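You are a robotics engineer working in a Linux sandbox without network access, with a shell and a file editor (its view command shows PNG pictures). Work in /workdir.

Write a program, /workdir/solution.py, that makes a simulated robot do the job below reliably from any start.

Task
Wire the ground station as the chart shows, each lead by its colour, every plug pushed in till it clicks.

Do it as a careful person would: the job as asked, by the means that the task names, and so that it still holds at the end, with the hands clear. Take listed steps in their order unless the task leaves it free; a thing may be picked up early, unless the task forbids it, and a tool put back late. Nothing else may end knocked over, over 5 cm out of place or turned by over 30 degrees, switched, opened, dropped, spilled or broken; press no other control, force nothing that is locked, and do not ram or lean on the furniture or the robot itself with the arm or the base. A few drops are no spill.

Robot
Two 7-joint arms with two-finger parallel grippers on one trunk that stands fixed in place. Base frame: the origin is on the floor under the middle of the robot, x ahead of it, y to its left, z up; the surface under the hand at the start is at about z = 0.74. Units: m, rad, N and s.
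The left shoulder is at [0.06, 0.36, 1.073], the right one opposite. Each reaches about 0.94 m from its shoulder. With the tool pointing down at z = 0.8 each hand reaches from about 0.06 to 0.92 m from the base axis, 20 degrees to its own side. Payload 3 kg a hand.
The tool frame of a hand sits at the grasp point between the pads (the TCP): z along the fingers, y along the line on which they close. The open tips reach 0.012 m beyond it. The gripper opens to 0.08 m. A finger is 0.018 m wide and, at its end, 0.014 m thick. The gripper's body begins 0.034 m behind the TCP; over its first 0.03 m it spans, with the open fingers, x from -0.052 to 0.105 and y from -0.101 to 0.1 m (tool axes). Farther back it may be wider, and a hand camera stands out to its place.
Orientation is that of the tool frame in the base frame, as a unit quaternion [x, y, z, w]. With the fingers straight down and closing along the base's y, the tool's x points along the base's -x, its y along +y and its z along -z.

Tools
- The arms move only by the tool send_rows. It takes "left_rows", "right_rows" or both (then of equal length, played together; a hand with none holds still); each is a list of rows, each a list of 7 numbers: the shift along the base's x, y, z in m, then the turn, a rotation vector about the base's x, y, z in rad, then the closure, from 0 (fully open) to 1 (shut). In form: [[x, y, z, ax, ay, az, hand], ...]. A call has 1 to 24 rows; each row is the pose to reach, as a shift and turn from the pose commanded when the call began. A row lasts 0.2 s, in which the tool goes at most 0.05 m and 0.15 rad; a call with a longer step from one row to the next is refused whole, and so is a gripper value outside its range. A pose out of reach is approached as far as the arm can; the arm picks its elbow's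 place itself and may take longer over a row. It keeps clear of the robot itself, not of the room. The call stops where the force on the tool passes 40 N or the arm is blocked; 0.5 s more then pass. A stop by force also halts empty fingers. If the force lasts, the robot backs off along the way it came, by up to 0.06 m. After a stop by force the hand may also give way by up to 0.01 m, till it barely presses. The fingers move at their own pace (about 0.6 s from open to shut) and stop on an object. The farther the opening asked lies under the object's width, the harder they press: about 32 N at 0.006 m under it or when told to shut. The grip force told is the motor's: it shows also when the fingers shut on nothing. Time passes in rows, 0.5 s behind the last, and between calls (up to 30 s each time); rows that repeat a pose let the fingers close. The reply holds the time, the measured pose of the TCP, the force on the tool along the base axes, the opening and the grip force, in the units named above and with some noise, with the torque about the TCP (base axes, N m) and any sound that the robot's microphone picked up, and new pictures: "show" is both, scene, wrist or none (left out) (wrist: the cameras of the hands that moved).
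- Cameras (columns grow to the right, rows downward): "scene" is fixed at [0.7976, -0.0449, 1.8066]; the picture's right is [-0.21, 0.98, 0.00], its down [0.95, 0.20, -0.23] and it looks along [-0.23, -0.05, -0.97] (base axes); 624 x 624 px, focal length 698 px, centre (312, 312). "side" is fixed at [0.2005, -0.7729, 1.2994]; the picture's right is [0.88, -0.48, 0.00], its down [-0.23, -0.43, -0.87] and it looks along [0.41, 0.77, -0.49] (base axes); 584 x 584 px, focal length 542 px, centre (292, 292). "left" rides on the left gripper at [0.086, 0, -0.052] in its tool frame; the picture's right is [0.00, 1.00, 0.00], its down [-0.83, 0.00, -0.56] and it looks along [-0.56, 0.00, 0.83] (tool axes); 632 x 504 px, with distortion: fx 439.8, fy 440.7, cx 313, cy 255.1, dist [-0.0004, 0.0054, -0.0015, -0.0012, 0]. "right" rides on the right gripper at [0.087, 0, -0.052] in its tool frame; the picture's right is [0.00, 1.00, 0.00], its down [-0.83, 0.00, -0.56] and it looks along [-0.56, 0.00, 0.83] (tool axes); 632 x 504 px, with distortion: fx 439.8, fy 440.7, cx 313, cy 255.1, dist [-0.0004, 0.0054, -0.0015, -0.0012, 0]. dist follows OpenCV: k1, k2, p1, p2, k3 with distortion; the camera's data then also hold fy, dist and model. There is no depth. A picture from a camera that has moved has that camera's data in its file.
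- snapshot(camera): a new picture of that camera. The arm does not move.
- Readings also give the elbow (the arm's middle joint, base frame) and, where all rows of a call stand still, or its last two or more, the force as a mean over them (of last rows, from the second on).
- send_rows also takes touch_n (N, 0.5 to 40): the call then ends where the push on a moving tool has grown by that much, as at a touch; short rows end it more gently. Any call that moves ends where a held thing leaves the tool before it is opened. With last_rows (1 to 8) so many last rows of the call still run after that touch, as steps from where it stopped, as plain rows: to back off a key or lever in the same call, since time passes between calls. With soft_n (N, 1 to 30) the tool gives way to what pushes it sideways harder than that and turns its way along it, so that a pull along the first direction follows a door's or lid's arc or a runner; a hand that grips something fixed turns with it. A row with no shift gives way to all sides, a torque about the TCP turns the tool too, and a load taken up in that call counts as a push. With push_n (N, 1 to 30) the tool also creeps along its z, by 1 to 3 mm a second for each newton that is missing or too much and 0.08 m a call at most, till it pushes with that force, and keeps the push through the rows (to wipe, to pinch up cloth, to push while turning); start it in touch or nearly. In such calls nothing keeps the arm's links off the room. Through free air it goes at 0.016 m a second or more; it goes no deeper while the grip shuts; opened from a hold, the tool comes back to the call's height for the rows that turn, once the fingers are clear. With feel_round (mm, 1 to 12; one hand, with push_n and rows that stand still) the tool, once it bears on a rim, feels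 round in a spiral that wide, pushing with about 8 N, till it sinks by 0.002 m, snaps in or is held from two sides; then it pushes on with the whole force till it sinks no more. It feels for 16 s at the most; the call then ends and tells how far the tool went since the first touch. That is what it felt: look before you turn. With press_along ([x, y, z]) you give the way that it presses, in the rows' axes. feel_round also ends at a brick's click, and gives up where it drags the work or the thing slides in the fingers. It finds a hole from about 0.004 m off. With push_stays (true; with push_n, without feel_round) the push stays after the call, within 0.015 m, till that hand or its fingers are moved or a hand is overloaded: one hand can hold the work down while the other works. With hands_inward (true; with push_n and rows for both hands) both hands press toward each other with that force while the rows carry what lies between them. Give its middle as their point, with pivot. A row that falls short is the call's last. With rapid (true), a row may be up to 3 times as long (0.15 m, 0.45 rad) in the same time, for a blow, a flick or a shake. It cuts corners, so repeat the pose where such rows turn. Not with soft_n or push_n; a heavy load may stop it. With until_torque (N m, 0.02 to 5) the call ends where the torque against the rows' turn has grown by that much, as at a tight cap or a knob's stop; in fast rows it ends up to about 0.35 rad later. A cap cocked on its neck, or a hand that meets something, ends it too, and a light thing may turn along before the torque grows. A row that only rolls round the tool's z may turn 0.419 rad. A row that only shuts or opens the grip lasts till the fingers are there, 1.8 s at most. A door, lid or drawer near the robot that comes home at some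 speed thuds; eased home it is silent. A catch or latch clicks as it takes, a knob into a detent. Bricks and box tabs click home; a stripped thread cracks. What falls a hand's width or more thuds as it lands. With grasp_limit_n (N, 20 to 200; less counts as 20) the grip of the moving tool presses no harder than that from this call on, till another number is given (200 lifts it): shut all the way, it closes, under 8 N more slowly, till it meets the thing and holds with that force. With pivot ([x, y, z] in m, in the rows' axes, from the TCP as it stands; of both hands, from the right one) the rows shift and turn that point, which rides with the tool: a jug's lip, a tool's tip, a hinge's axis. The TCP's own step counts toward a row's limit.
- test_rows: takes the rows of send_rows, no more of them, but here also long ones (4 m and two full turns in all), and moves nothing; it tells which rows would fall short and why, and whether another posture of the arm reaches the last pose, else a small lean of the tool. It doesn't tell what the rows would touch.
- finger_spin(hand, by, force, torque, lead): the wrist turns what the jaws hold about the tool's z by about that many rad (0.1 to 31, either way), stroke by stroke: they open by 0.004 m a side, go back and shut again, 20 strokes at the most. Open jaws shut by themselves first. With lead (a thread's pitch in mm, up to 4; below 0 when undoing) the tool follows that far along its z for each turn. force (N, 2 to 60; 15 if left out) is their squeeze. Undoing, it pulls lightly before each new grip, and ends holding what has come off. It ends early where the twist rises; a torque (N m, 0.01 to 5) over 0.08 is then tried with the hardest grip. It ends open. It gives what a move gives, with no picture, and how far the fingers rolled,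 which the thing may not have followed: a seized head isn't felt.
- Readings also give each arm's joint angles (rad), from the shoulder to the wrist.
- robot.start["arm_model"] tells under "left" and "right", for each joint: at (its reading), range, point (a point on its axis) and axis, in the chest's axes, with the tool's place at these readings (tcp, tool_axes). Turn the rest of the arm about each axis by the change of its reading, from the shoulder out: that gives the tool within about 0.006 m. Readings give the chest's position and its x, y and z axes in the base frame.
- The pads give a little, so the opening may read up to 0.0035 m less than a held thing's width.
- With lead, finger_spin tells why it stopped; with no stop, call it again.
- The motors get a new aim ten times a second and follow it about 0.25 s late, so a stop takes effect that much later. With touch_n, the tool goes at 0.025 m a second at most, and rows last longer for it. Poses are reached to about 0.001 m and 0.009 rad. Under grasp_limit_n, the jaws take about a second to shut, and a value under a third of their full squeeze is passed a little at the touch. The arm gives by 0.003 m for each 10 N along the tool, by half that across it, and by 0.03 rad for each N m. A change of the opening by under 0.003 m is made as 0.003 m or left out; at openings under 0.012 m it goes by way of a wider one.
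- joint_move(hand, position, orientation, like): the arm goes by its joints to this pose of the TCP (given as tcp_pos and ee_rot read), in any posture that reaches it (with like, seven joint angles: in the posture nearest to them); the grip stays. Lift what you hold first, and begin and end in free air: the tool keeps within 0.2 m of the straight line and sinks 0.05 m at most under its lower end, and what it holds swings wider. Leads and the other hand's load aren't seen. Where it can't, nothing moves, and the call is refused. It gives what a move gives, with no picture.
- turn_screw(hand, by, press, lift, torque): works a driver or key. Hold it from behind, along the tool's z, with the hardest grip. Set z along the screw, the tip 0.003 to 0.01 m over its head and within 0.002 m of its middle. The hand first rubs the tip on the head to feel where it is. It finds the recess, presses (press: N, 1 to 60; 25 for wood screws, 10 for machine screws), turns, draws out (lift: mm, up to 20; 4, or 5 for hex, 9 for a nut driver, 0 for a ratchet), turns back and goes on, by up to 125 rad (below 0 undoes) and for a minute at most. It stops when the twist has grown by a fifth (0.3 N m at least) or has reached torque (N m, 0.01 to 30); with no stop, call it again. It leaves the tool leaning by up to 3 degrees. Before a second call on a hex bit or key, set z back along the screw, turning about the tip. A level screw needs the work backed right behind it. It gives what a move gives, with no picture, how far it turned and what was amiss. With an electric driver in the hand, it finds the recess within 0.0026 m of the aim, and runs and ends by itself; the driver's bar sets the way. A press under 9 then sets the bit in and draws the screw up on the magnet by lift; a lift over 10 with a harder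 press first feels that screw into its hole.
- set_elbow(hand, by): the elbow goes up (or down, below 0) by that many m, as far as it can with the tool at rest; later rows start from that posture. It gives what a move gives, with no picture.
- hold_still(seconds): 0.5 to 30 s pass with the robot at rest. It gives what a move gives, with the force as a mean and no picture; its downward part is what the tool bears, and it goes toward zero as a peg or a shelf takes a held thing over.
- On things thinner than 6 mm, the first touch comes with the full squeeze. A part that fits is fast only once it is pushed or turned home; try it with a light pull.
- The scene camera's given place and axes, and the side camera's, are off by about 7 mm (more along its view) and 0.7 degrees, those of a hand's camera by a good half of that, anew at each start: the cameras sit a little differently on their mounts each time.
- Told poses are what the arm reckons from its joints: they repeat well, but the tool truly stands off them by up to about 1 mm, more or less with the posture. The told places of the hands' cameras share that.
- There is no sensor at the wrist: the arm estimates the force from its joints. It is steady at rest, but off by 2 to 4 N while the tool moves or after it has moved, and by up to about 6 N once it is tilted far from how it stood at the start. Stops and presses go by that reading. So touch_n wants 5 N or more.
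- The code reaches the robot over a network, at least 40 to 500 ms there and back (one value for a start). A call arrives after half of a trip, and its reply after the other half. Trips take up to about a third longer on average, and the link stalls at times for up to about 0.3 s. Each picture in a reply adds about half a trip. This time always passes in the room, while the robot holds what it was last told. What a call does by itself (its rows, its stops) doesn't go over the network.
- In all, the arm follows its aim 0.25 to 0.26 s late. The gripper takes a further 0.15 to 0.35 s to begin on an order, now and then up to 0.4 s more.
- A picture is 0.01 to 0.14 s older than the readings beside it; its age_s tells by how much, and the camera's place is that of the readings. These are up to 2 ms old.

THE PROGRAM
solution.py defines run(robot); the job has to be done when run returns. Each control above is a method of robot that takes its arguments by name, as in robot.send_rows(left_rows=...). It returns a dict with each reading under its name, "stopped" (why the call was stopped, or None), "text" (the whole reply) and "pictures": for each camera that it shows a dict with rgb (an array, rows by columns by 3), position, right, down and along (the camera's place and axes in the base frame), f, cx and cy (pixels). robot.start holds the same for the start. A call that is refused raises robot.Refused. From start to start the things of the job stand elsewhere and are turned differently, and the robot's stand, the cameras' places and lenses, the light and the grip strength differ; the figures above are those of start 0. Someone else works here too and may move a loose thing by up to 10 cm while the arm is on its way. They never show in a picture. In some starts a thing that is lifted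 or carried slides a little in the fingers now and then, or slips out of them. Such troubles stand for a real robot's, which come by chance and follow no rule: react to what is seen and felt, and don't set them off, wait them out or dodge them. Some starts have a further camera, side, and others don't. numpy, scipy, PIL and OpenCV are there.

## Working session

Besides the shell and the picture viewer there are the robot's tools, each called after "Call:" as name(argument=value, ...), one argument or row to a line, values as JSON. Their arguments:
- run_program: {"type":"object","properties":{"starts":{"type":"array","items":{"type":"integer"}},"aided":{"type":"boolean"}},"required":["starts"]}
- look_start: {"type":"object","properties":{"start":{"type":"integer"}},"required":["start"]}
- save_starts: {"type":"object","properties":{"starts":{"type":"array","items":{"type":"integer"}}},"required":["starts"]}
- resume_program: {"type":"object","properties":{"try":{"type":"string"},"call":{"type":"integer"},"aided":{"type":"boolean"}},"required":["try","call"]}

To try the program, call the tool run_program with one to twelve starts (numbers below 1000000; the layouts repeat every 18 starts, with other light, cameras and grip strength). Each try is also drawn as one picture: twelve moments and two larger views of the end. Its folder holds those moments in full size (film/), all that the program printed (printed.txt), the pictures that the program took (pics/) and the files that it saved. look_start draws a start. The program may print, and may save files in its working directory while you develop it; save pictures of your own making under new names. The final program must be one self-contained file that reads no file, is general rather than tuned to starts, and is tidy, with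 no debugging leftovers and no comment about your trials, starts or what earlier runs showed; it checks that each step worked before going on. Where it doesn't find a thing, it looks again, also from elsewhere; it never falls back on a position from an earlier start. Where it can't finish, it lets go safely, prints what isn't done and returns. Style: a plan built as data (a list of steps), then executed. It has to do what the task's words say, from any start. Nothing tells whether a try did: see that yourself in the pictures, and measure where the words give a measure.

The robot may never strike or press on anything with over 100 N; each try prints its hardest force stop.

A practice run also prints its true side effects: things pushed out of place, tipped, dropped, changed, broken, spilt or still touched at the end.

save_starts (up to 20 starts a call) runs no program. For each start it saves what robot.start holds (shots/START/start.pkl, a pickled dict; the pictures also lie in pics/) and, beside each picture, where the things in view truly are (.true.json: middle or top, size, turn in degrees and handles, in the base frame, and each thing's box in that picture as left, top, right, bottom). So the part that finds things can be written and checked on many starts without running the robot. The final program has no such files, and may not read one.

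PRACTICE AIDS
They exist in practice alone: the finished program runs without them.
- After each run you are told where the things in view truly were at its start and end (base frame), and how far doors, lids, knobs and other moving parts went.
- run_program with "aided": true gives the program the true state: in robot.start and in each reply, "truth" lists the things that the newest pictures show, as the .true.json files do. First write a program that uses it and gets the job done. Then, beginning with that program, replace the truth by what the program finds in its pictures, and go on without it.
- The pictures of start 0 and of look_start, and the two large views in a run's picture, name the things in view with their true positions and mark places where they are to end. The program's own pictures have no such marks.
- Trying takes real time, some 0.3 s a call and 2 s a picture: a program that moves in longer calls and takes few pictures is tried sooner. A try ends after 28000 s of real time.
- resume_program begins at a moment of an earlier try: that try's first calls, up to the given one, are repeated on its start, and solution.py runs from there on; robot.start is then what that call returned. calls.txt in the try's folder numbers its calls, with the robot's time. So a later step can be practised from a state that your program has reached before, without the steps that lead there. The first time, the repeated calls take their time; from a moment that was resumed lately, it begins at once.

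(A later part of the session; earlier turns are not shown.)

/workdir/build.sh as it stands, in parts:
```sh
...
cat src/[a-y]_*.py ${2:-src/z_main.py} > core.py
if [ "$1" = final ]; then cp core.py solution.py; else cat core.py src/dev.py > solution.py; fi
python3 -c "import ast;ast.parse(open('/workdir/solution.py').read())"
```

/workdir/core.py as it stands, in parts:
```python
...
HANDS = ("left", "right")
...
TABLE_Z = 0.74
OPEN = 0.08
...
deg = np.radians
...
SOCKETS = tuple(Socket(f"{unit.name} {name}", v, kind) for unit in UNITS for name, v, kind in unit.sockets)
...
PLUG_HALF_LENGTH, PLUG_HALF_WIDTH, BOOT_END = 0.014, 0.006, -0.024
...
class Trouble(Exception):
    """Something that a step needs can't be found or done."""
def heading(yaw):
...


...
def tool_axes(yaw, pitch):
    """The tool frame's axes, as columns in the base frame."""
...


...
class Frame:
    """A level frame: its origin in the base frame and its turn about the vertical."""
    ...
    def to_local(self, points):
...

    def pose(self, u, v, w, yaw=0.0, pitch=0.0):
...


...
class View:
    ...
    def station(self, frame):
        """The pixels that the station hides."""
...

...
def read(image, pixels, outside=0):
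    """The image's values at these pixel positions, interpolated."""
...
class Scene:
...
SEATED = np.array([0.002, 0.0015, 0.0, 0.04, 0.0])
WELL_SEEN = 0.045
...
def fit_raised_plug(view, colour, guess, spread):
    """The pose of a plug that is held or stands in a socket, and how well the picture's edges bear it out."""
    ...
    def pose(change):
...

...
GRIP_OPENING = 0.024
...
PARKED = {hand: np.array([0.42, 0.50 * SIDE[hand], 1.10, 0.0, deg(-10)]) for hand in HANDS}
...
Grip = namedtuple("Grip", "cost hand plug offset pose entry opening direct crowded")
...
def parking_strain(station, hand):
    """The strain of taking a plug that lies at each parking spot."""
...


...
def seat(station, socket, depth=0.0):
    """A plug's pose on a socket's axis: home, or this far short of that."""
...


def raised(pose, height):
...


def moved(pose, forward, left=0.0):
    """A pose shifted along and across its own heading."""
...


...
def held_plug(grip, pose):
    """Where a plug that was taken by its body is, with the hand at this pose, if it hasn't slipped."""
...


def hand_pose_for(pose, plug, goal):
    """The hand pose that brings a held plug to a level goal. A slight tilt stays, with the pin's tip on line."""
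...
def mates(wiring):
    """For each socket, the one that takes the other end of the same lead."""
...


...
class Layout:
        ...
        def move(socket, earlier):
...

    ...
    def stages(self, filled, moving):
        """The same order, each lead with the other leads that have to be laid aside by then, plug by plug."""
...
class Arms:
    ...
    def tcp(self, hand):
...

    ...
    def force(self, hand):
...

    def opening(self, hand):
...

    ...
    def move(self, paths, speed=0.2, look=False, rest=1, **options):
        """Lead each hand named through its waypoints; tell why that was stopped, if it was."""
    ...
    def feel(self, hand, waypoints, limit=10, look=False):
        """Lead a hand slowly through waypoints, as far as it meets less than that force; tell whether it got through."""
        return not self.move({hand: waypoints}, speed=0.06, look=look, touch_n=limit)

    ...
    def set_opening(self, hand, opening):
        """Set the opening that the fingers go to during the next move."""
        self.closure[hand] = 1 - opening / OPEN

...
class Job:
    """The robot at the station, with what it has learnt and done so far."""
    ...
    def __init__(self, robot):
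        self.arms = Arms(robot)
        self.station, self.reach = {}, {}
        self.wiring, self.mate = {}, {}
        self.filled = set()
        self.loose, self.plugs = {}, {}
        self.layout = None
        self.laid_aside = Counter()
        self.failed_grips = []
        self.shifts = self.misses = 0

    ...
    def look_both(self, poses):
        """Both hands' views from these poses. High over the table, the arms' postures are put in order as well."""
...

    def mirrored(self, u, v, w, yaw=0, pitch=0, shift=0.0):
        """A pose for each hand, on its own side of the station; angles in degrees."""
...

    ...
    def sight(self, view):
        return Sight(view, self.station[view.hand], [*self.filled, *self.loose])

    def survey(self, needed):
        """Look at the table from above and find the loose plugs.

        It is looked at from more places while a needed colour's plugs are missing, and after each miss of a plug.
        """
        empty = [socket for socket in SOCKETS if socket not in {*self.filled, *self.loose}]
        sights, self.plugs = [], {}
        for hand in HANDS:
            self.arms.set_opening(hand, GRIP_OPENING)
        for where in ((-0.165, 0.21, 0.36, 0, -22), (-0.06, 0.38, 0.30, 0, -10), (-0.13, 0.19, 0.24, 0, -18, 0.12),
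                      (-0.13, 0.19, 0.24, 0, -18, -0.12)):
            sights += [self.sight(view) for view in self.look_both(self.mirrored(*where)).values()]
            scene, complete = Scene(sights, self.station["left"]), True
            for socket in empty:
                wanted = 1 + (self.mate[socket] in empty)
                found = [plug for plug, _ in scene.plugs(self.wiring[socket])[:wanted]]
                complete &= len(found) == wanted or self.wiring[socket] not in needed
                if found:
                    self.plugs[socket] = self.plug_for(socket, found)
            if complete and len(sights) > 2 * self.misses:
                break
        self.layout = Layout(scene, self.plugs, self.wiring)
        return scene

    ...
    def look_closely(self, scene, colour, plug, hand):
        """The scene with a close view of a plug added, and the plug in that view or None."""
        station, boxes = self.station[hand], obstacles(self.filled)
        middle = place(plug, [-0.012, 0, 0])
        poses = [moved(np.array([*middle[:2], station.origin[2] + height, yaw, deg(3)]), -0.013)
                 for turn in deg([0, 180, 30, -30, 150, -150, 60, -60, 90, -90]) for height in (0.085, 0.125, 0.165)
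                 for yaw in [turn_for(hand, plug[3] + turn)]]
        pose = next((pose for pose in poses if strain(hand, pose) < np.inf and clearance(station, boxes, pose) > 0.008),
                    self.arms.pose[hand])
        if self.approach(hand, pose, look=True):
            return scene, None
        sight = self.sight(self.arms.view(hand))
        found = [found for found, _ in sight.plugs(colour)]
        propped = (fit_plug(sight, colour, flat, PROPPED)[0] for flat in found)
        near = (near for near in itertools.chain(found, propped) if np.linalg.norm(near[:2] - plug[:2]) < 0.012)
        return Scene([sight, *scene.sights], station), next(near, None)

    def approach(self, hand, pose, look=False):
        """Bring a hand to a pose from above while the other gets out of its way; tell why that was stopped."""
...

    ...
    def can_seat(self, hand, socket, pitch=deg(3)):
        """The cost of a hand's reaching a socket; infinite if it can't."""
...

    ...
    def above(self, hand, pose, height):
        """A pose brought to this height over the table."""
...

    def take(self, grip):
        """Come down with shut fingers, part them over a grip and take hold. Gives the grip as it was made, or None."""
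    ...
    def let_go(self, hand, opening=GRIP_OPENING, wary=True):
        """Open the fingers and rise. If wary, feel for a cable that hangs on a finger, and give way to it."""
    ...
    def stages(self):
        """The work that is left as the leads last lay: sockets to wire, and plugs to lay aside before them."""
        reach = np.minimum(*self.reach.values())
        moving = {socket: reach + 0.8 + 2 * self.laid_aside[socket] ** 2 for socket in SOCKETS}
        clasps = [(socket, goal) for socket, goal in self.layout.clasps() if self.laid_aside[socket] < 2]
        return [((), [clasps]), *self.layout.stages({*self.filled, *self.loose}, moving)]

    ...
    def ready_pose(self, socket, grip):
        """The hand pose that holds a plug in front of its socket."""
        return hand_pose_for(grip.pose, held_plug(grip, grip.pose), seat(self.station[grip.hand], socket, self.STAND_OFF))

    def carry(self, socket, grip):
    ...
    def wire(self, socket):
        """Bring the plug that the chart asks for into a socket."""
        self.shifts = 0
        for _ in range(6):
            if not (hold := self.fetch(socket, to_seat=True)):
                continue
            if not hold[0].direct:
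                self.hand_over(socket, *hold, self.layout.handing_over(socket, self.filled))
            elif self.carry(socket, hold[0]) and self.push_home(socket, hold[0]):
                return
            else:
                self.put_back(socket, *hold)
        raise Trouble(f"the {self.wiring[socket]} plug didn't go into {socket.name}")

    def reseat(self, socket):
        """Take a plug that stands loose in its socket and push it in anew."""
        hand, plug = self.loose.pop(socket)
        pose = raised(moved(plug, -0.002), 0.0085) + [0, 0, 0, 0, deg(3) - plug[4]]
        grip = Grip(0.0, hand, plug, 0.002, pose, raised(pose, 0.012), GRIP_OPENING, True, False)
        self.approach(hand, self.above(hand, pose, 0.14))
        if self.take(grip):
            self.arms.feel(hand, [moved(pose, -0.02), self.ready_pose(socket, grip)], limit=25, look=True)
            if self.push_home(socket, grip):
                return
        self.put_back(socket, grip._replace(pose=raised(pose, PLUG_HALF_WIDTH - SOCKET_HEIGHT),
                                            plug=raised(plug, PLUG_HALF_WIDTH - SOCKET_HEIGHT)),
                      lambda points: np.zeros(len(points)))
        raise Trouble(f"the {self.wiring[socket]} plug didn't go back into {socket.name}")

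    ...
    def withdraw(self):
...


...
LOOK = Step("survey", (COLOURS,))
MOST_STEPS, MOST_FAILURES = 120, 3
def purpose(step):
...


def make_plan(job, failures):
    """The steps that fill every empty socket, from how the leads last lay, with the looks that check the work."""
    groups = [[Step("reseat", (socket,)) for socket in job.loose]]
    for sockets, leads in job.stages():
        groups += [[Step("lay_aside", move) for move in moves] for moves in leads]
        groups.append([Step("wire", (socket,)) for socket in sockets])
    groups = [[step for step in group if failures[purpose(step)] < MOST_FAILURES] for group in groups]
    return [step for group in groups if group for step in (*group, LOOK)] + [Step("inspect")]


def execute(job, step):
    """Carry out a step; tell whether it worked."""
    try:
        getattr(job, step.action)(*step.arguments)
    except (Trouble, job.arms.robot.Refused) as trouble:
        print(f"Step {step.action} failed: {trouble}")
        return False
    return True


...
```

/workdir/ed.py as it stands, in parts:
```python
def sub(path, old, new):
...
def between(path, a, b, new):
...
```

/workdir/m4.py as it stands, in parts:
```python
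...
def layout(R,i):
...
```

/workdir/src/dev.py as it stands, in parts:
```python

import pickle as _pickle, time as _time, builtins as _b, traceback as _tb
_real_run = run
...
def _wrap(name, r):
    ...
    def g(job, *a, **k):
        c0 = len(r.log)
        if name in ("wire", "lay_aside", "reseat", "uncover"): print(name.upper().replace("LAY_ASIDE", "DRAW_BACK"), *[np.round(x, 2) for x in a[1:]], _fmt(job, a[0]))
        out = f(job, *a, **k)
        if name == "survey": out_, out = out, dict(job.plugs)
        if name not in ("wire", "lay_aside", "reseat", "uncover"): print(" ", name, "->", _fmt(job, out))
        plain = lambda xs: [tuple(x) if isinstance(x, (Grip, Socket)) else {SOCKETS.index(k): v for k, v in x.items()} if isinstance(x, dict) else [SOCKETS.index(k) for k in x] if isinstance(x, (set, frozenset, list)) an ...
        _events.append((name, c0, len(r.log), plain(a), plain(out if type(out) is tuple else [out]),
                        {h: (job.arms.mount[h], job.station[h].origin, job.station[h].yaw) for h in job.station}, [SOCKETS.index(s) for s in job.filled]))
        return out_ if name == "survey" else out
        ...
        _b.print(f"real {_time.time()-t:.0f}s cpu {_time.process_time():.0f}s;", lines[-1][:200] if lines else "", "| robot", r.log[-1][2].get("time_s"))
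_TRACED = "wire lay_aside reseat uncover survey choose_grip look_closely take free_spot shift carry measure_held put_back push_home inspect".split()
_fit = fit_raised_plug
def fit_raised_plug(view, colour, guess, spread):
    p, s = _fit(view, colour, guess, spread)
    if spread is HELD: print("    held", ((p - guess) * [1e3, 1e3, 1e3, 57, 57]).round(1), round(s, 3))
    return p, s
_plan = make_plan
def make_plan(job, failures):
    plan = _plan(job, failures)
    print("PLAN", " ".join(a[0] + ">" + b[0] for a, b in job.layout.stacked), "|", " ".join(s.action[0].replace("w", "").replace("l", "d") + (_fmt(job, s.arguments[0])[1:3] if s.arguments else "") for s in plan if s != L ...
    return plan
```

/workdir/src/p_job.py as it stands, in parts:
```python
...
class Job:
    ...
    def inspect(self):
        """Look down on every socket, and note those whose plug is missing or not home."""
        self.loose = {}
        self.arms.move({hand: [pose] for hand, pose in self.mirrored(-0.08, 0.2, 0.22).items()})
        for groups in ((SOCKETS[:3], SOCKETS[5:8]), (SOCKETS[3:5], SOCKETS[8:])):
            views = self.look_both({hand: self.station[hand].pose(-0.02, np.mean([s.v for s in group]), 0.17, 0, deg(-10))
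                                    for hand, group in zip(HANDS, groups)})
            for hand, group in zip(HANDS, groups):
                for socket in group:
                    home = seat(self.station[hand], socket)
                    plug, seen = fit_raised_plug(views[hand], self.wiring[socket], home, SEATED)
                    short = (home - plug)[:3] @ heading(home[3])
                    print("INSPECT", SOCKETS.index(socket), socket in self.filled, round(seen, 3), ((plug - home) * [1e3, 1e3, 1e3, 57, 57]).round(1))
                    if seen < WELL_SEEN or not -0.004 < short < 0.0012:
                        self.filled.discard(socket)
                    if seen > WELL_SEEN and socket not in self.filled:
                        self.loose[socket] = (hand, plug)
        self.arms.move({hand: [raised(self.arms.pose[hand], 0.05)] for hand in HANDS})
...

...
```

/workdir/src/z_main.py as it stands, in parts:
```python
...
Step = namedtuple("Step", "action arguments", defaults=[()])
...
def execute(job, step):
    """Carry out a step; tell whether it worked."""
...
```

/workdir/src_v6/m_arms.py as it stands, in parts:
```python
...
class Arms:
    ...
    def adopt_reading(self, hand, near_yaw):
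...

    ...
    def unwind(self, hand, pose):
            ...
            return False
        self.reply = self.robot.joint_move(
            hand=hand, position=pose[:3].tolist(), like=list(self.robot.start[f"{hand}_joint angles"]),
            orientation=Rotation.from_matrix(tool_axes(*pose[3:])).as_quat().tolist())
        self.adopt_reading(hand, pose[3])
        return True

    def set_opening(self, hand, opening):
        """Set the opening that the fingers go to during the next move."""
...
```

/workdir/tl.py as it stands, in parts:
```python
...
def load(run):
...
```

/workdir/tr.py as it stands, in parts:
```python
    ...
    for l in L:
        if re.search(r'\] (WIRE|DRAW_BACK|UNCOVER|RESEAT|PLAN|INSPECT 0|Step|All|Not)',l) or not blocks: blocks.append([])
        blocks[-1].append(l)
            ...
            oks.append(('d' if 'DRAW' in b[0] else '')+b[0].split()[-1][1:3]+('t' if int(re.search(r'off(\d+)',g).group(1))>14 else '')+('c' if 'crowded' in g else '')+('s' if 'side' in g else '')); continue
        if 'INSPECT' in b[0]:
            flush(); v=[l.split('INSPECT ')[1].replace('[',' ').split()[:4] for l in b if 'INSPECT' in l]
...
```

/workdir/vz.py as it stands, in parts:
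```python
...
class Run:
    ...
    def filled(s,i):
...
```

View /workdir/v/w.png

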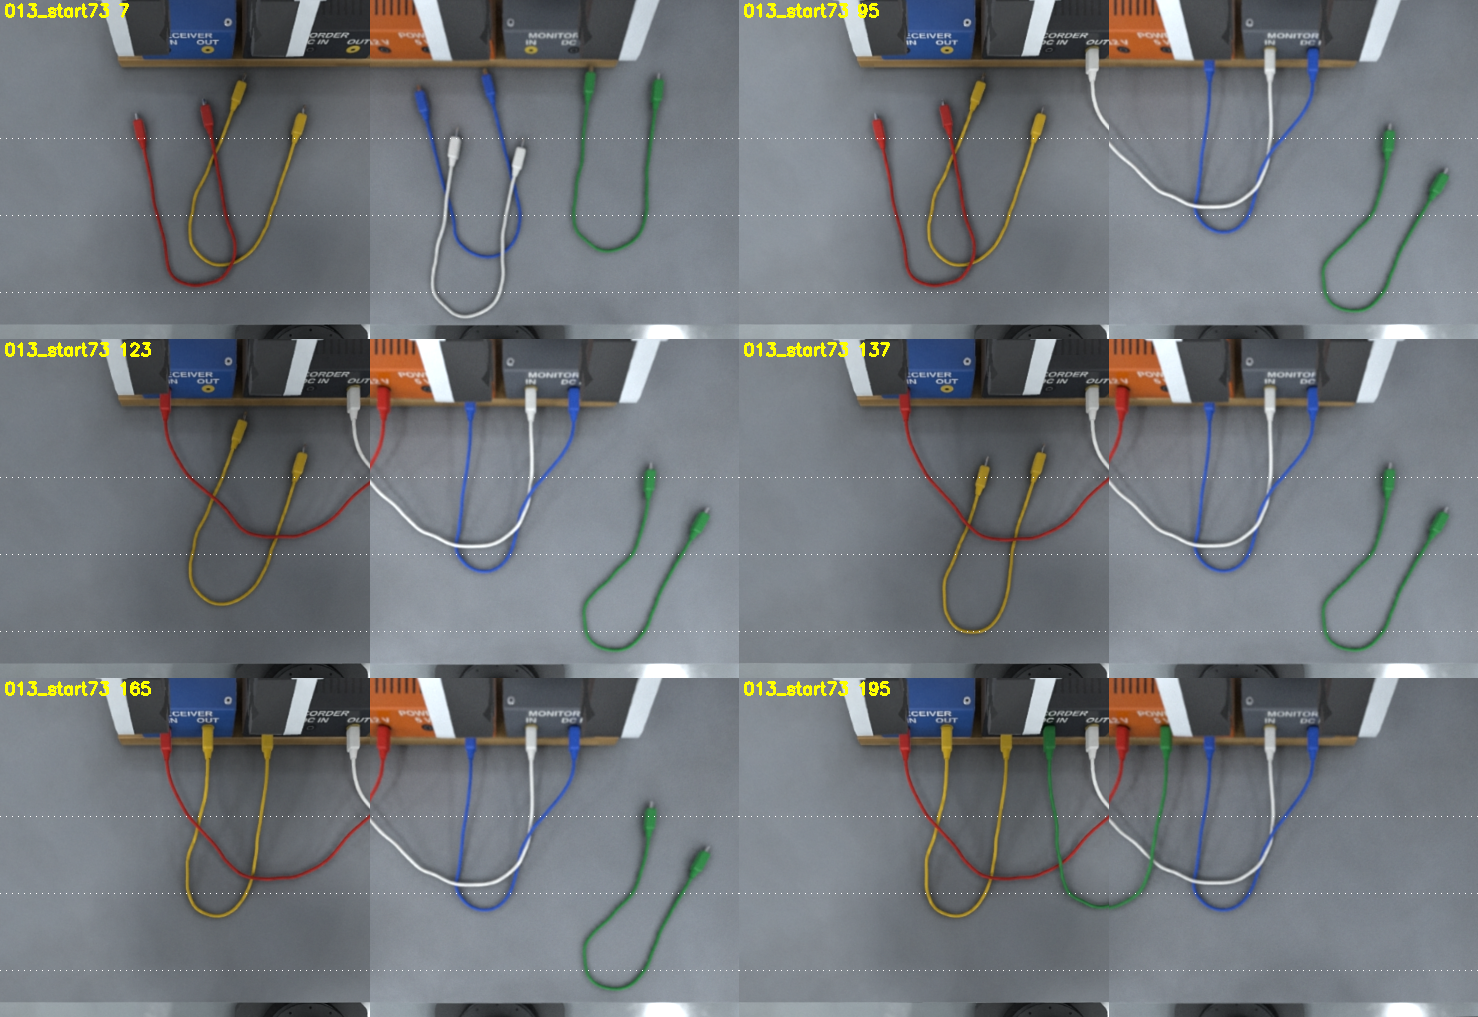

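```bash
cd /workdir && python3 - <<'E'
from ed import *
sub('p_job.py','''                    print("INSPECT", SOCKETS.index(socket), socket in self.filled, round(seen, 3), ((plug - home) * [1e3, 1e3, 1e3, 57, 57]).round(1))
''','')
sub('dev.py','''    return p, s
''','''    if spread is SEATED:
        f = sys._getframe(1).f_locals
        print("INSPECT", SOCKETS.index(f["socket"]), f["socket"] in f["self"].filled, round(s, 3), ((p - guess) * [1e3, 1e3, 1e3, 57, 57]).round(1))
    return p, s
''')
sub('dev.py','import pickle as _pickle,','import sys, pickle as _pickle,')
between('m_arms.py','''        self.reply = self.robot.joint_move(''','''        self.adopt_reading(hand, pose[3])''','''        try:
            self.reply = self.robot.joint_move(
                hand=hand, position=pose[:3].tolist(), like=list(self.robot.start[f"{hand}_joint angles"]),
                orientation=Rotation.from_matrix(tool_axes(*pose[3:])).as_quat().tolist())
        except self.robot.Refused:
            return False
''')
E
ls shots | head -3; f=$(ls shots/0/pics/*scene*true.json | head -1); python3 -c "
import json,sys
d=json.load(open('$f')); print(json.dumps(d)[:900])"; tail -12 runs/013_start73/calls.txt | cut -c1-150; python3 tr.py 013_start73:95:123 | cut -c1-170; cat vz.py; ls *.py
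```

```text
0
1
10
{"time_s": 0.0, "things": [{"name": "yellow lead", "centre": [0.43, 0.052, 0.742], "corners": [[0.355, 0.091, 0.739], [0.347, 0.038, 0.739], [0.529, -0.01, 0.746], [0.543, 0.079, 0.746]], "top_z": 0.746, "box": [372, 206, 459, 328]}, {"name": "yellow plug", "centre": [0.567, 0.075, 0.746], "size": [0.012, 0.012, 0.052], "yaw": -99.0, "tilt": 90, "foot_top_z": [0.74, 0.752], "box": [416, 328, 429, 360]}, {"name": "yellow plug", "centre": [0.552, -0.013, 0.746], "size": [0.012, 0.012, 0.052], "yaw": -99.0, "tilt": 90, "foot_top_z": [0.74, 0.752], "box": [360, 307, 374, 339]}, {"name": "green lead", "centre": [0.496, -0.379, 0.744], "corners": [[0.575, -0.294, 0.746], [0.417, -0.374, 0.745], [0.447, -0.441, 0.742], [0.612, -0.376, 0.746]], "top_z": 0.746, "box": [124, 197, 188, 309]}, {"name": "green plug", "centre": [0.595, -0.285, 0.746], "size": [0.012, 0.012, 0.048], "yaw": -66.0, "tilt
189 614.6 s send_rows
190 617.1 s send_rows
191 622.6 s send_rows
192 623.9 s send_rows
193 626.0 s send_rows
194 627.4 s send_rows
195 630.0 s send_rows
196 632.5 s send_rows
197 634.5 s send_rows
198 637.6 s send_rows
199 639.8 s send_rows
200 643.5 s send_rows
== 013_start73
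    [95 313.4] PLAN r>y | 0r 5r d1y 1y 2y 3g 6g i
    [95 313.4] WIRE #0red
    [96 316.3] choose_grip -> (G(0.2 left [-89.8 299.3 15.0 12° 3.0°] off2 D))
    [97 320.5] look_closely -> ([-86.8 300.3 6.1 12° -2.6°])
    [97 320.5] choose_grip -> (G(0.2 left [-88.8 299.9 15.0 12° 3.0°] off2 D))
    [102 331.5] take -> G(0.2 left [-88.8 299.9 15.0 12° 3.0°] off2 D)
    [103 338.3] carry -> True
    [103 338.3] held [-0.3 0.2 0.1 0.1 -0.7] 0.103
    [103 338.3] measure_held -> [-15.7 262.2 51.2 -0° 2.7°]
    [105 346.1] < l row4 sank snap
    [108 350.9] push_home -> True
    [108 350.9] WIRE #5red
    [109 354.0] choose_grip -> (G(1.1 left [-70.6 210.5 18.0 12° 3.0°] off2 D crowded))
    [110 358.3] look_closely -> ([-67.5 212.1 6.2 12° -2.6°])
    [110 358.3] choose_grip -> (G(0.8 left [-69.5 211.6 18.0 12° 3.0°] off2 D))
    [115 369.2] take -> G(0.8 left [-69.5 211.6 18.0 12° 3.0°] off2 D)
    [117 384.4] carry -> True
    [117 384.4] held [-1. -0. 1.1 -0.3 -0.3] 0.113
    [117 384.4] measure_held -> [-15.0 -33.3 52.8 -0° 3.1°]
    [119 391.4] < l row4 sank snap
    [122 396.1] push_home -> True
    [123 399.3] PLAN r>y | d1y 1y 2y 3g 6g i
    [123 399.3] DRAW_BACK [-0.1 0.15] #1yellow
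    [124 401.7] choose_grip -> (G(3.8 left [-48.7 173.4 16.0 -2° 11.0°] off12 shift))
    [125 406.9] look_closely -> ([-36.1 169.7 6.2 -20° -1.5°])
    [125 406.9] choose_grip -> (G(5.2 left [-103.3 195.3 13.3 -25° 3.0°] off72 shift))
    [130 419.1] take -> G(5.2 left [-103.3 195.3 13.3 -25° 3.0°] off72 shift)
    [130 419.1] free_spot -> [-167.2 179.6 13.3 -25° 3.0°]
    [134 431.7] < l row8 touch None
    [136 439.7] shift -> True
from tl import *
from core import *
def overlay(S,c,plugs,centre=None,half=None,zoom=None,size=400):
    v=S.view
    if centre is None: centre=v.project(plugs[0][:3])
    if half is None: half=int(0.035*440/np.linalg.norm(plugs[0][:3]-v.position))
    z=size/(2*half)
    M=np.array([[-z,0,size/2+z*centre[0]],[0,-z,size/2+z*centre[1]]])
    im=cv2.warpAffine(v.rgb,M,(size,size),flags=cv2.INTER_CUBIC)
    m=cv2.warpAffine(S.masks[c].astype(np.uint8),M,(size,size),flags=cv2.INTER_NEAREST)
    im[cv2.morphologyEx(m,cv2.MORPH_GRADIENT,np.ones((2,2),np.uint8))>0]=(0,255,255)
    for p in plugs:
        for q in v.project(place(p,plug_outline(v,p))):
            cv2.circle(im,tuple(np.round(M@np.r_[q,1]).astype(int).tolist()),1,(255,0,255),-1)
    return im
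WIRING=dict(zip(SOCKETS,[dict(r='red',y='yellow',g='green',w='white',b='blue')[c] for c in 'ryygwrgbwb']))
class Run:
    def __init__(s,d):
        if not d.startswith('/'): d=glob.glob(f'/workdir/runs/{d}')[0]
        s.d=d; s.L=pickle.load(open(d+'/log.pkl','rb')); s.E=pickle.load(open(d+'/events.pkl','rb'))
        s.cal=s.E[-1][5]; s.st={h:Frame(c[1],c[2]) for h,c in s.cal.items()}
    def rep(s,i):
        r=dict(s.L[i][2]); r['pictures']={k:{**v,'rgb':cv2.imdecode(v['rgb'],1)} for k,v in r.get('pictures',{}).items()}; return r
    def view(s,i,h=None):
        r=s.rep(i); h=h or [k for k in r['pictures'] if k in HANDS][0]
        return View(r,h,s.cal[h][0])
    def filled(s,i):
        e=[e for e in s.E if e[2]<=i+1]; return [SOCKETS[k] for k in e[-1][6]] if e else []
    def sight(s,i,h=None):
        v=s.view(i,h); return Sight(v,s.st[v.hand],s.filled(i))
    def truth(s,i,c):
        out=[]
        for t in s.L[i][2].get('truth',[]):
            if t['name']==c+' plug':
                yaw=np.radians(t['yaw']+90); p=np.array(t['centre'])
                out.append(np.r_[p+heading(yaw)*(0.024-t['size'][2]/2),yaw,np.radians(90-t['tilt'])])
        return out
    def pics(s,idx,path='v/w.png',nc=3,scale=1):
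        ims=[]
        for i in idx:
            for h,p in s.rep(i)['pictures'].items():
                im=p['rgb'][::-1,::-1] if h in HANDS else p['rgb']
                ims.append(label(cv2.resize(im,None,fx=scale,fy=scale,interpolation=cv2.INTER_AREA),f'{i} {h}'))
        mont(ims,nc,path)
    def show(s,idx):
        for i in idx:
            n,kw,r=s.L[i]
            hs=[h for h in HANDS if h+'_rows' in kw] or ([kw['hand']] if 'hand' in kw else [])
            print(i,n,{k:(len(v) if 'rows' in k else v) for k,v in kw.items()},r.get('time_s'),(r.get('stopped') or '')[:90],r.get('heard') or '')
            for h in hs:
                R=Rotation.from_quat(r[h+'_ee_rot']).as_matrix(); yaw=np.arctan2(-R[0,1],R[1,1]); pitch=np.arctan2(R[:,2]@heading(yaw),-R[2,2])
                print('    ',h,(s.st[h].to_local(r[h+'_tcp_pos'])*1000).round(1),np.degrees([yaw,pitch]).round(1),'last row',np.round(kw.get(h+'_rows',[[0]])[-1],4),'F',r[h+'_force'],'w',r[h+'_width'],'q',r[h+'_joint angles'])
            extra=[k for k in r if k not in s.L[0][2] and not k.endswith('mean force') and 'allow' not in k and k not in('truth','heard')]
            if extra: print('    ',{k:r[k] for k in extra})
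            odd=[l for l in r['text'].split('\n') if l.split(':')[0] not in r and 'allow' not in l]
            if odd: print('    TEXT',odd)
all18.py
core.py
ed.py
exb.py
explore_base.py
geo.py
geo2.py
jumps.py
m2.py
m3.py
m4.py
m5.py
m6.py
mont.py
scan.py
solution.py
t1.py
t10.py
t11.py
t12.py
t2.py
t3.py
t4.py
t5.py
t6.py
t7.py
t8.py
t9.py
tl.py
top.py
tr.py
vz.py
```

```bash
cd /workdir && cat > src/exp_latch.py <<'E'


import pickle
def probe(robot):
    job = Job(robot)
    arms = job.arms
    cal = pickle.load(open("/workdir/runs/013_start73/events.pkl", "rb"))[-1][5] if False else CAL
    for h in HANDS:
        arms.mount[h] = np.array(cal[h][0]); job.station[h] = Frame(np.array(cal[h][1]), cal[h][2]); job.reach[h] = parking_strain(job.station[h], h)
    job.wiring = dict(zip(SOCKETS, [dict(r='red', y='yellow', g='green', w='white', b='blue')[c] for c in 'ryygwrgbwb'])); job.mate = mates(job.wiring)
    job.filled = set(SOCKETS)
    def truth(tag, k=None, cam="scene"):
        t = robot.snapshot(camera=cam).get("truth", [])
        out = {}
        for x in t:
            if x["name"].endswith("plug"):
                l = job.station["left"].to_local(x["centre"])
                i = int(np.argmin([abs(s.v - l[1]) for s in SOCKETS]))
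                if k is None or i == k: out[i] = (x["centre"][0], x["yaw"], x["tilt"])
        print(tag, sorted(out.items()))
    truth("begin")
    def grab(k, hand):
        plug = seat(job.station[hand], SOCKETS[k])
        pose = raised(moved(plug, -0.002), 0.0085) + [0, 0, 0, 0, deg(3)]
        grip = Grip(0.0, hand, plug, 0.002, pose, raised(pose, 0.012), GRIP_OPENING, True, False)
        job.approach(hand, job.above(hand, pose, 0.14))
        return job.take(grip)
    g = grab(0, "left"); truth("gripped", 0, "left"); print(arms.force("left"))
    way = heading(job.station["left"].yaw)
    p0 = arms.tcp("left")
    arms.move({"left": [arms.pose["left"]]}, rest=6, push_n=20, press_along=way.tolist())
    print(arms.reply["text"][:600]); print(arms.tcp("left") - p0); truth("pressed", 0, "left")
    job.let_go("left", wary=False); truth("released", 0, "left")
    for k, stop in ((3, 0.002), (2, 0.02)):
        g = grab(k, "left"); p0 = arms.tcp("left"); start = arms.pose["left"].copy(); f0 = arms.force("left")
        for d in np.arange(0.001, stop + 1e-6, 0.001):
            arms.move({"left": [moved(start, -d)]}, rest=2)
            print(round(d, 4), ((arms.tcp("left") - p0) * 1000).round(1), (arms.force("left") - f0).round(1)); truth("   ", k, "left")
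            if arms.reply.get("heard"): break
        job.let_go("left", wary=False); truth("released", k, "left")
    execute(job, Step("inspect"))
    for s in list(job.loose):
        execute(job, Step("reseat", (s,)))
    execute(job, Step("inspect"))
    truth("end")
    job.withdraw()
run = probe
E
python3 - <<'E'
import pickle
from vz import *
R=Run('013_start73'); cal={h:(c[0].tolist(),c[1].tolist(),float(c[2])) for h,c in R.cal.items()}
open('/workdir/tmp_main.py','w').write(open('src/z_main.py').read()+f'\nCAL={cal}\n'+open('src/exp_latch.py').read())
E
./build.sh dev tmp_main.py
```

```text
(no output)
```

Call:
resume_program(
  try="013_start73",
  call=200,
  aided=true,
)

```text
start 73: the program ran to its end; ended at 773 s after 74 calls; force stops 1, the hardest at 40 N; side effects: none; picture: runs/014_start73/film.png
truly, at the start (base frame, m): yellow lead middle [0.461, 0.284, 0.743]; yellow plug middle [0.605, 0.278, 0.746], turned -110.0 degrees; yellow plug middle [0.562, 0.198, 0.746], turned -106.0 degrees; green lead middle [0.482, -0.21, 0.743]; green plug middle [0.615, -0.179, 0.746], turned -96.0 degrees; green plug middle [0.606, -0.269, 0.746], turned -96.0 degrees; white lead middle [0.396, -0.023, 0.744]; white plug middle [0.532, -0.002, 0.747], turned -99.0 degrees; white plug middle [0.519, -0.087, 0.746], turned -104.0 degrees; red lead middle [0.436, 0.339, 0.744]; red plug middle [0.553, 0.408, 0.746], turned -78.0 degrees; red plug middle [0.572, 0.32, 0.747], turned -78.0 degrees; blue lead middle [0.476, -0.034, 0.743]; blue plug middle [0.59, 0.041, 0.746], turned -76.0 degrees; blue plug middle [0.612, -0.047, 0.746], turned -76.0 degrees
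truly, at the end (base frame, m): yellow lead middle [0.492, 0.294, 0.751]; yellow plug middle [0.628, 0.319, 0.782], turned -90.0 degrees; yellow plug middle [0.614, 0.245, 0.746], turned -93.0 degrees; green lead middle [0.502, 0.111, 0.761]; green plug middle [0.626, 0.195, 0.782], turned -90.0 degrees; green plug middle [0.626, 0.023, 0.783], turned -90.0 degrees; white lead middle [0.515, 0.0, 0.762]; white plug middle [0.628, 0.143, 0.782], turned -89.0 degrees; white plug middle [0.628, -0.102, 0.782], turned -90.0 degrees; red lead middle [0.519, 0.227, 0.763]; red plug middle [0.626, 0.371, 0.782], turned -90.0 degrees; red plug middle [0.625, 0.076, 0.782], turned -93.0 degrees; blue lead middle [0.506, -0.063, 0.76]; blue plug middle [0.626, -0.029, 0.782], turned -90.0 degrees; blue plug middle [0.626, -0.154, 0.782], turned -90.0 degrees
real 95s cpu 14s; end [(0, (0.626, -90.0, 89)), (1, (0.628, -90.0, 90)), (2, (0.614, -93.0, 90)), (3, (0.626, -90.0, 90)), (4, (0.628, -89.0, 90)), (5, (0.625, -93.0, 90)), (6, (0.626, -90.0, 88)), (7, (0.626, -90.0, 9 | robot 773.1
```

```bash
cd /workdir && cut -c1-330 runs/014_start73/trace.txt
```

```text
[1 None] begin [(0, (0.624, -87.0, 89)), (1, (0.628, -90.0, 90)), (2, (0.628, -90.0, 89)), (3, (0.626, -90.0, 89)), (4, (0.628, -89.0, 90)), (5, (0.625, -93.0, 90)), (6, (0.626, -90.0, 88)), (7, (0.626, -90.0, 90)), (8, (0.628, -90.0, 90)), (9, (0.626, -90.0, 90))]
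[7 656.6]   take -> G(0.0 left [-16.0 262.5 50.5 -0° 3.0°] off2 D)
[8 None] gripped [(0, (0.624, -91.0, 89))]
[8 None] [-2.5 -1.   2.1]
[9 659.2] time_s: 659.2
left_tcp_pos: [0.6248, 0.3711, 0.7902]
left_ee_rot: [-0.001, 1.0, 0.0, 0.022]
left_force: [-19.6, -2.1, 6.4]
left_mean force: [-17.77, -2.05, 6.0]
left_moment: [0.11, -0.1, 0.11]
left_width: 0.0116
left_finger_force: 27.7
left_joint angles: [0.044, 0.527, -0.058, 2.173, 0.075, 0.4, -0.072]
left_elbow: [0.29, 0.355, 1.305]
right_tcp_pos: [0.42, -0.4999, 1.1]
right_ee_rot: [0.0, 0.996, 0.0, -0.088]
right_force: [0.0, -0.8, 1.9]
right_mean force: [0.01, -0.84, 1.84]
right_moment: [0.01, 0.01, -0.04]
right_width: 0.0238
right_finger_force: 0.0
right_joint angles: [0.258, -0.483, -0.5
[9 659.2] [0.0011 0.0001 0.0001]
[10 None] pressed [(0, (0.626, -90.0, 89))]
[12 664.0]    < stopped in row 4 (left hand): the force on the tool changed by as much as was asked; the commanded pose now lies on the row's line, as far along as th None
[16 None] released [(0, (0.626, -90.0, 89))]
[22 680.4]   take -> G(0.0 left [-16.0 86.5 50.5 -0° 3.0°] off2 D)
[23 681.8] 0.001 [0. 0. 0.] [ 0.2  0.  -0.1]
[24 None]     [(3, (0.626, -90.0, 90))]
[25 683.5] 0.002 [-0.1  0.1  0. ] [ 4.5 -0.9 -0.1]
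[26 None]     [(3, (0.626, -90.0, 90))]
[30 None] released [(3, (0.626, -90.0, 90))]
[36 701.0]   take -> G(0.0 left [-16.0 138.5 50.5 -0° 3.0°] off2 D)
[37 702.4] 0.001 [ 0.   0.1 -0.1] [ 4.5 -0.6  0.1]
[38 None]     [(2, (0.628, -90.0, 90))]
[39 704.1] 0.002 [-0.1  0.1 -0.1] [6.9 0.1 0. ]
[40 None]     [(2, (0.628, -90.0, 90))]
[41 705.8] 0.003 [-2.7  0.3 -0.2] [ 9.  -1.3  0.4]
[42 None]     [(2, (0.625, -90.0, 90))]
[43 707.5] 0.004 [-6.4  0.3  0.1] [4.2 1.2 0.5]
[44 None]     [(2, (0.622, -90.0, 89))]
[45 709.3] 0.005 [-6.4  0.1  0.3] [2.9 0.1 2.1]
[46 None]     [(2, (0.622, -90.0, 89))]
[47 711.0] 0.006 [-6.4  0.1  0.3] [ 2.5 -0.3  2. ]
[48 None]     [(2, (0.622, -90.0, 89))]
[49 712.8] 0.007 [-6.7  0.1  0.3] [ 4.3 -0.4  2.9]
[50 None]     [(2, (0.621, -90.0, 89))]
[51 714.5] 0.008 [-6.9  0.1  0.2] [ 4.7 -0.7  2.7]
[52 None]     [(2, (0.621, -90.0, 89))]
[53 716.2]    < None pop
[53 716.2] 0.009 [-11.4   0.5   0. ] [1.1 2.  3.7]
[54 None]     [(2, (0.617, -90.0, 89))]
[58 None] released [(2, (0.614, -93.0, 90))]
[60 727.2] INSPECT 0 True 0.122 [ 0.2  0.2  0.  -0.1  0. ]
[60 727.2] INSPECT 1 True 0.122 [ 1.3  0.3  0.  -0.3  0. ]
[60 727.2] INSPECT 2 True 0.047 [ 10.1   1.1   0.  -10.1   0. ]
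[60 727.2] INSPECT 5 True 0.094 [ 0.   0.7  0.  -2.5  0. ]
[60 727.2] INSPECT 6 True 0.124 [ 0.6 -0.2  0.   0.4  0. ]
[60 727.2] INSPECT 7 True 0.109 [ 0.3 -0.1  0.   0.2  0. ]
[61 730.6] INSPECT 3 True 0.108 [0.2 0.2 0.  0.7 0. ]
[61 730.6] INSPECT 4 True 0.094 [0.  0.1 0.  0.6 0. ]
[61 730.6] INSPECT 8 True 0.077 [-0.3 -0.   0.   0.2  0. ]
[61 730.6] INSPECT 9 True 0.116 [ 0.1 -0.   0.  -0.5  0. ]
[62 733.1] Step inspect failed: not every plug is home
[62 733.1] RESEAT #2yellow
[64 738.9]    < stopped in row 6 (left hand): the force on the tool passed its limit at 40 N (the readings are from after the stop); the commanded pose is now the mea None
[64 738.9]   take -> None
[64 738.9]   free_spot -> [-5.8 139.5 14.5 -10° 3.0°]
[66 750.5]    < stopped in row 1 (left hand): the force on the tool changed by as much as was asked; the commanded pose now lies on the row's line, as far along as th None
[68 757.9]   shift -> False
[68 757.9]   put_back -> None
[68 757.9] Step reseat failed: the yellow plug didn't go back into RECORDER IN
[70 763.2] INSPECT 0 True 0.122 [ 0.1  0.2  0.  -0.   0. ]
[70 763.2] INSPECT 1 True 0.119 [ 1.1  0.3  0.  -0.2  0. ]
[70 763.2] INSPECT 2 False 0.047 [ 9.9  0.9  0.  -9.6  0. ]
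[70 763.2] INSPECT 5 True 0.094 [ 0.   0.7  0.  -3.   0. ]
[70 763.2] INSPECT 6 True 0.124 [ 0.7 -0.3  0.   0.1  0. ]
[70 763.2] INSPECT 7 True 0.111 [ 0.3 -0.3  0.   0.2  0. ]
[71 766.5] INSPECT 3 True 0.107 [0.3 0.3 0.  0.5 0. ]
[71 766.5] INSPECT 4 True 0.096 [0.3 0.2 0.  0.6 0. ]
[71 766.5] INSPECT 8 True 0.077 [-0.5 -0.1  0.   0.2  0. ]
[71 766.5] INSPECT 9 True 0.114 [-0.1 -0.   0.  -0.5  0. ]
[72 769.0] Step inspect failed: not every plug is home
[73 None] end [(0, (0.626, -90.0, 89)), (1, (0.628, -90.0, 90)), (2, (0.614, -93.0, 90)), (3, (0.626, -90.0, 90)), (4, (0.628, -89.0, 90)), (5, (0.625, -93.0, 90)), (6, (0.626, -90.0, 88)), (7, (0.626, -90.0, 90)), (8, (0.628, -90.0, 90)), (9, (0.626, -90.0, 90))]
```

```bash
cd /workdir && cat runs/01[23]*/trace.txt | grep INSPECT | awk '{print $6}' | sort -n | head -5; python3 - <<'E'
from ed import *
between('p_job.py','    def reseat(self',None,'''    # ---- making sure

    def press(self, socket):
        """Take a plug in its socket and push it once more, since a tug at its cable can draw it out a little."""
        arms, hand = self.arms, min(HANDS, key=lambda hand: self.can_seat(hand, socket))
        plug = seat(self.station[hand], socket)
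        pose = raised(moved(plug, -0.005), 0.0085) + [0, 0, 0, 0, deg(3)]
        grip = Grip(0.0, hand, plug, 0.005, pose, raised(pose, 0.012), GRIP_OPENING, True, False)
        if self.approach(hand, self.above(hand, pose, 0.12)):
            raise Trouble(f"{socket.name} couldn't be reached")
        if self.take(grip):
            arms.move({hand: [arms.pose[hand]]}, rest=10, push_n=self.PUSHES[0], press_along=heading(plug[3]).tolist())
            self.firm.add(socket)
        elif arms.opening(hand) < PLUG_HALF_WIDTH:
            self.filled.discard(socket)
        self.let_go(hand, wary=False)
        if socket not in self.firm:
            raise Trouble(f"no plug could be taken in {socket.name}")

    def inspect(self):
        """Look down on every socket, to see that its plug has the chart's colour and is home."""
        self.arms.move({hand: [pose] for hand, pose in self.mirrored(-0.08, 0.2, 0.22).items()})
        for groups in ((SOCKETS[:3], SOCKETS[5:8]), (SOCKETS[3:5], SOCKETS[8:])):
            middles = [np.mean([socket.v for socket in group]) for group in groups]
            views = self.look_both({hand: self.station[hand].pose(-0.02, middle, 0.17, 0, deg(-10))
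                                    for hand, middle in zip(HANDS, middles)})
            for hand, group in zip(HANDS, groups):
                for socket in group:
                    home = seat(self.station[hand], socket)
                    plug, seen = fit_raised_plug(views[hand], self.wiring[socket], home, SEATED)
                    if seen > WELL_SEEN and -0.004 < (home - plug)[:3] @ heading(home[3]) < 0.0012:
                        self.filled.add(socket)
                    else:
                        self.firm.discard(socket)
        self.arms.move({hand: [raised(self.arms.pose[hand], 0.05)] for hand in HANDS})
        if len(self.firm) < len(SOCKETS):
            raise Trouble("not every plug is home")

    def withdraw(self):
        """Open both hands and take them up and out of the way."""
        paths = {}
        for hand in HANDS:
            self.arms.grip(hand, max(self.arms.opening(hand), GRIP_OPENING))
            paths[hand] = [raised(self.arms.pose[hand], max(TABLE_Z + 0.2 - self.arms.pose[hand][2], 0)), PARKED[hand]]
        if self.arms.move(paths):
            raise Trouble("the hands didn't get all the way back")
''')
sub('p_job.py','''        self.filled = set()
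        self.loose, self.plugs = {}, {}
        self.layout = None
''','''        self.filled, self.firm = set(), set()
        self.plugs, self.layout = {}, None
''')
sub('p_job.py','[*self.filled, *self.loose])','self.filled)')
sub('p_job.py','not in {*self.filled, *self.loose}]','not in self.filled]')
sub('p_job.py','self.layout.stages({*self.filled, *self.loose}, moving)','self.layout.stages(self.filled, moving)')
sub('p_job.py','''        """Bring the plug that the chart asks for into a socket."""
        self.shifts = 0
''','''        """Bring the plug that the chart asks for into a socket."""
        self.shifts = 0
        self.firm.clear()
''')
sub('p_job.py','''        return hand_pose_for(grip.pose, held_plug(grip, grip.pose), seat(self.station[grip.hand], socket, self.STAND_OFF))
''','''        goal = seat(self.station[grip.hand], socket, self.STAND_OFF)
        return hand_pose_for(grip.pose, held_plug(grip, grip.pose), goal)
''')
sub('m_arms.py','''"""Lead a hand slowly through waypoints, as far as it meets less than that force; tell whether it got through."""''','''"""Lead a hand slowly through waypoints till it meets that force; tell whether it got through."""''')
sub('m_arms.py','''            self.closure[hand] = 1 - opening / OPEN''' [4:],'''        self.closure[hand] = 1 - min(opening, OPEN) / OPEN''')
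between('z_main.py','def make_plan','def execute','''def make_plan(job, failures):
    """The steps that fill every empty socket, from how the leads last lay, with the looks that check the work."""
    def worth_trying(steps):
        return [step for step in steps if failures[purpose(step)] < MOST_FAILURES]

    groups = []
    for sockets, leads in job.stages():
        groups += [worth_trying(Step("lay_aside", move) for move in moves) for moves in leads]
        groups.append(worth_trying(Step("wire", (socket,)) for socket in sockets))
    presses = worth_trying(Step("press", (socket,)) for socket in SOCKETS if socket in job.filled - job.firm)
    return [*(step for group in groups if group for step in (*group, LOOK)), *presses, Step("inspect")]


''')
between('z_main.py','    job.withdraw()',None,'''    execute(job, Step("withdraw"))
    for state, sockets in (("Not wired", set(SOCKETS) - job.filled), ("Not surely home", job.filled - job.firm)):
        if sockets:
            print(f"{state}: {', '.join(socket.name for socket in SOCKETS if socket in sockets)}")
    if len(job.firm) == len(SOCKETS):
        print("All plugs are in.")
''')
s=open('src/dev.py').read().replace('"reseat", "uncover"','"press"').replace('reseat uncover','press').replace('''for s in plan if s != LOOK))''','''for s in plan if s != LOOK and s.action != "press"))''')
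open('src/dev.py','w').write(s)
s=open('tr.py').read().replace('UNCOVER|RESEAT','PRESS').replace("        if 'INSPECT' in b[0]:","        if not rng and 'PRESS' in b[0] and not stops and 'take -> G' in t: oks.append('p'); continue\n        if 'INSPECT' in b[0]:")
open('tr.py','w').write(s)
E
sed -i 's/^between(.*//' /dev/null; ./build.sh dev && awk 'length>120' core.py; grep -n "loose" core.py | head -20; python3 -m pyflakes core.py 2>&1 | head
```

```text
0.0
0.0
0.0
0.0
0.077
448:    """A view, with the pixels that each lead takes up and those where no loose lead could be seen."""
592:    """The loose plugs of a colour in a sight, each with a measure of how sure it is."""
941:    """How the leads lie, and what it would cost to bring each loose plug to its socket.
954:        self.loose = {wiring[socket] for socket in plugs}
957:                        if lower in self.loose and (places := scene.crossings(upper, lower))}
992:        The first is for while it lies loose, the second for once it is in, and the third for once it is in
1026:                    cost += 4 * crossing + (other in self.loose) * (4 if self.tied(socket, other) else 0.5)
1027:                elif other in self.loose and (colour, other) not in self.stacked:
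1296:        """Look at the table from above and find the loose plugs.
1320:        """Of a lead's loose plugs, the one that goes to this socket without crossing the other."""
1429:            raise Trouble(f"no loose {colour} plug was found")
python3.13: No module named pyflakessed: couldn't edit /dev/null: not a regular file
```

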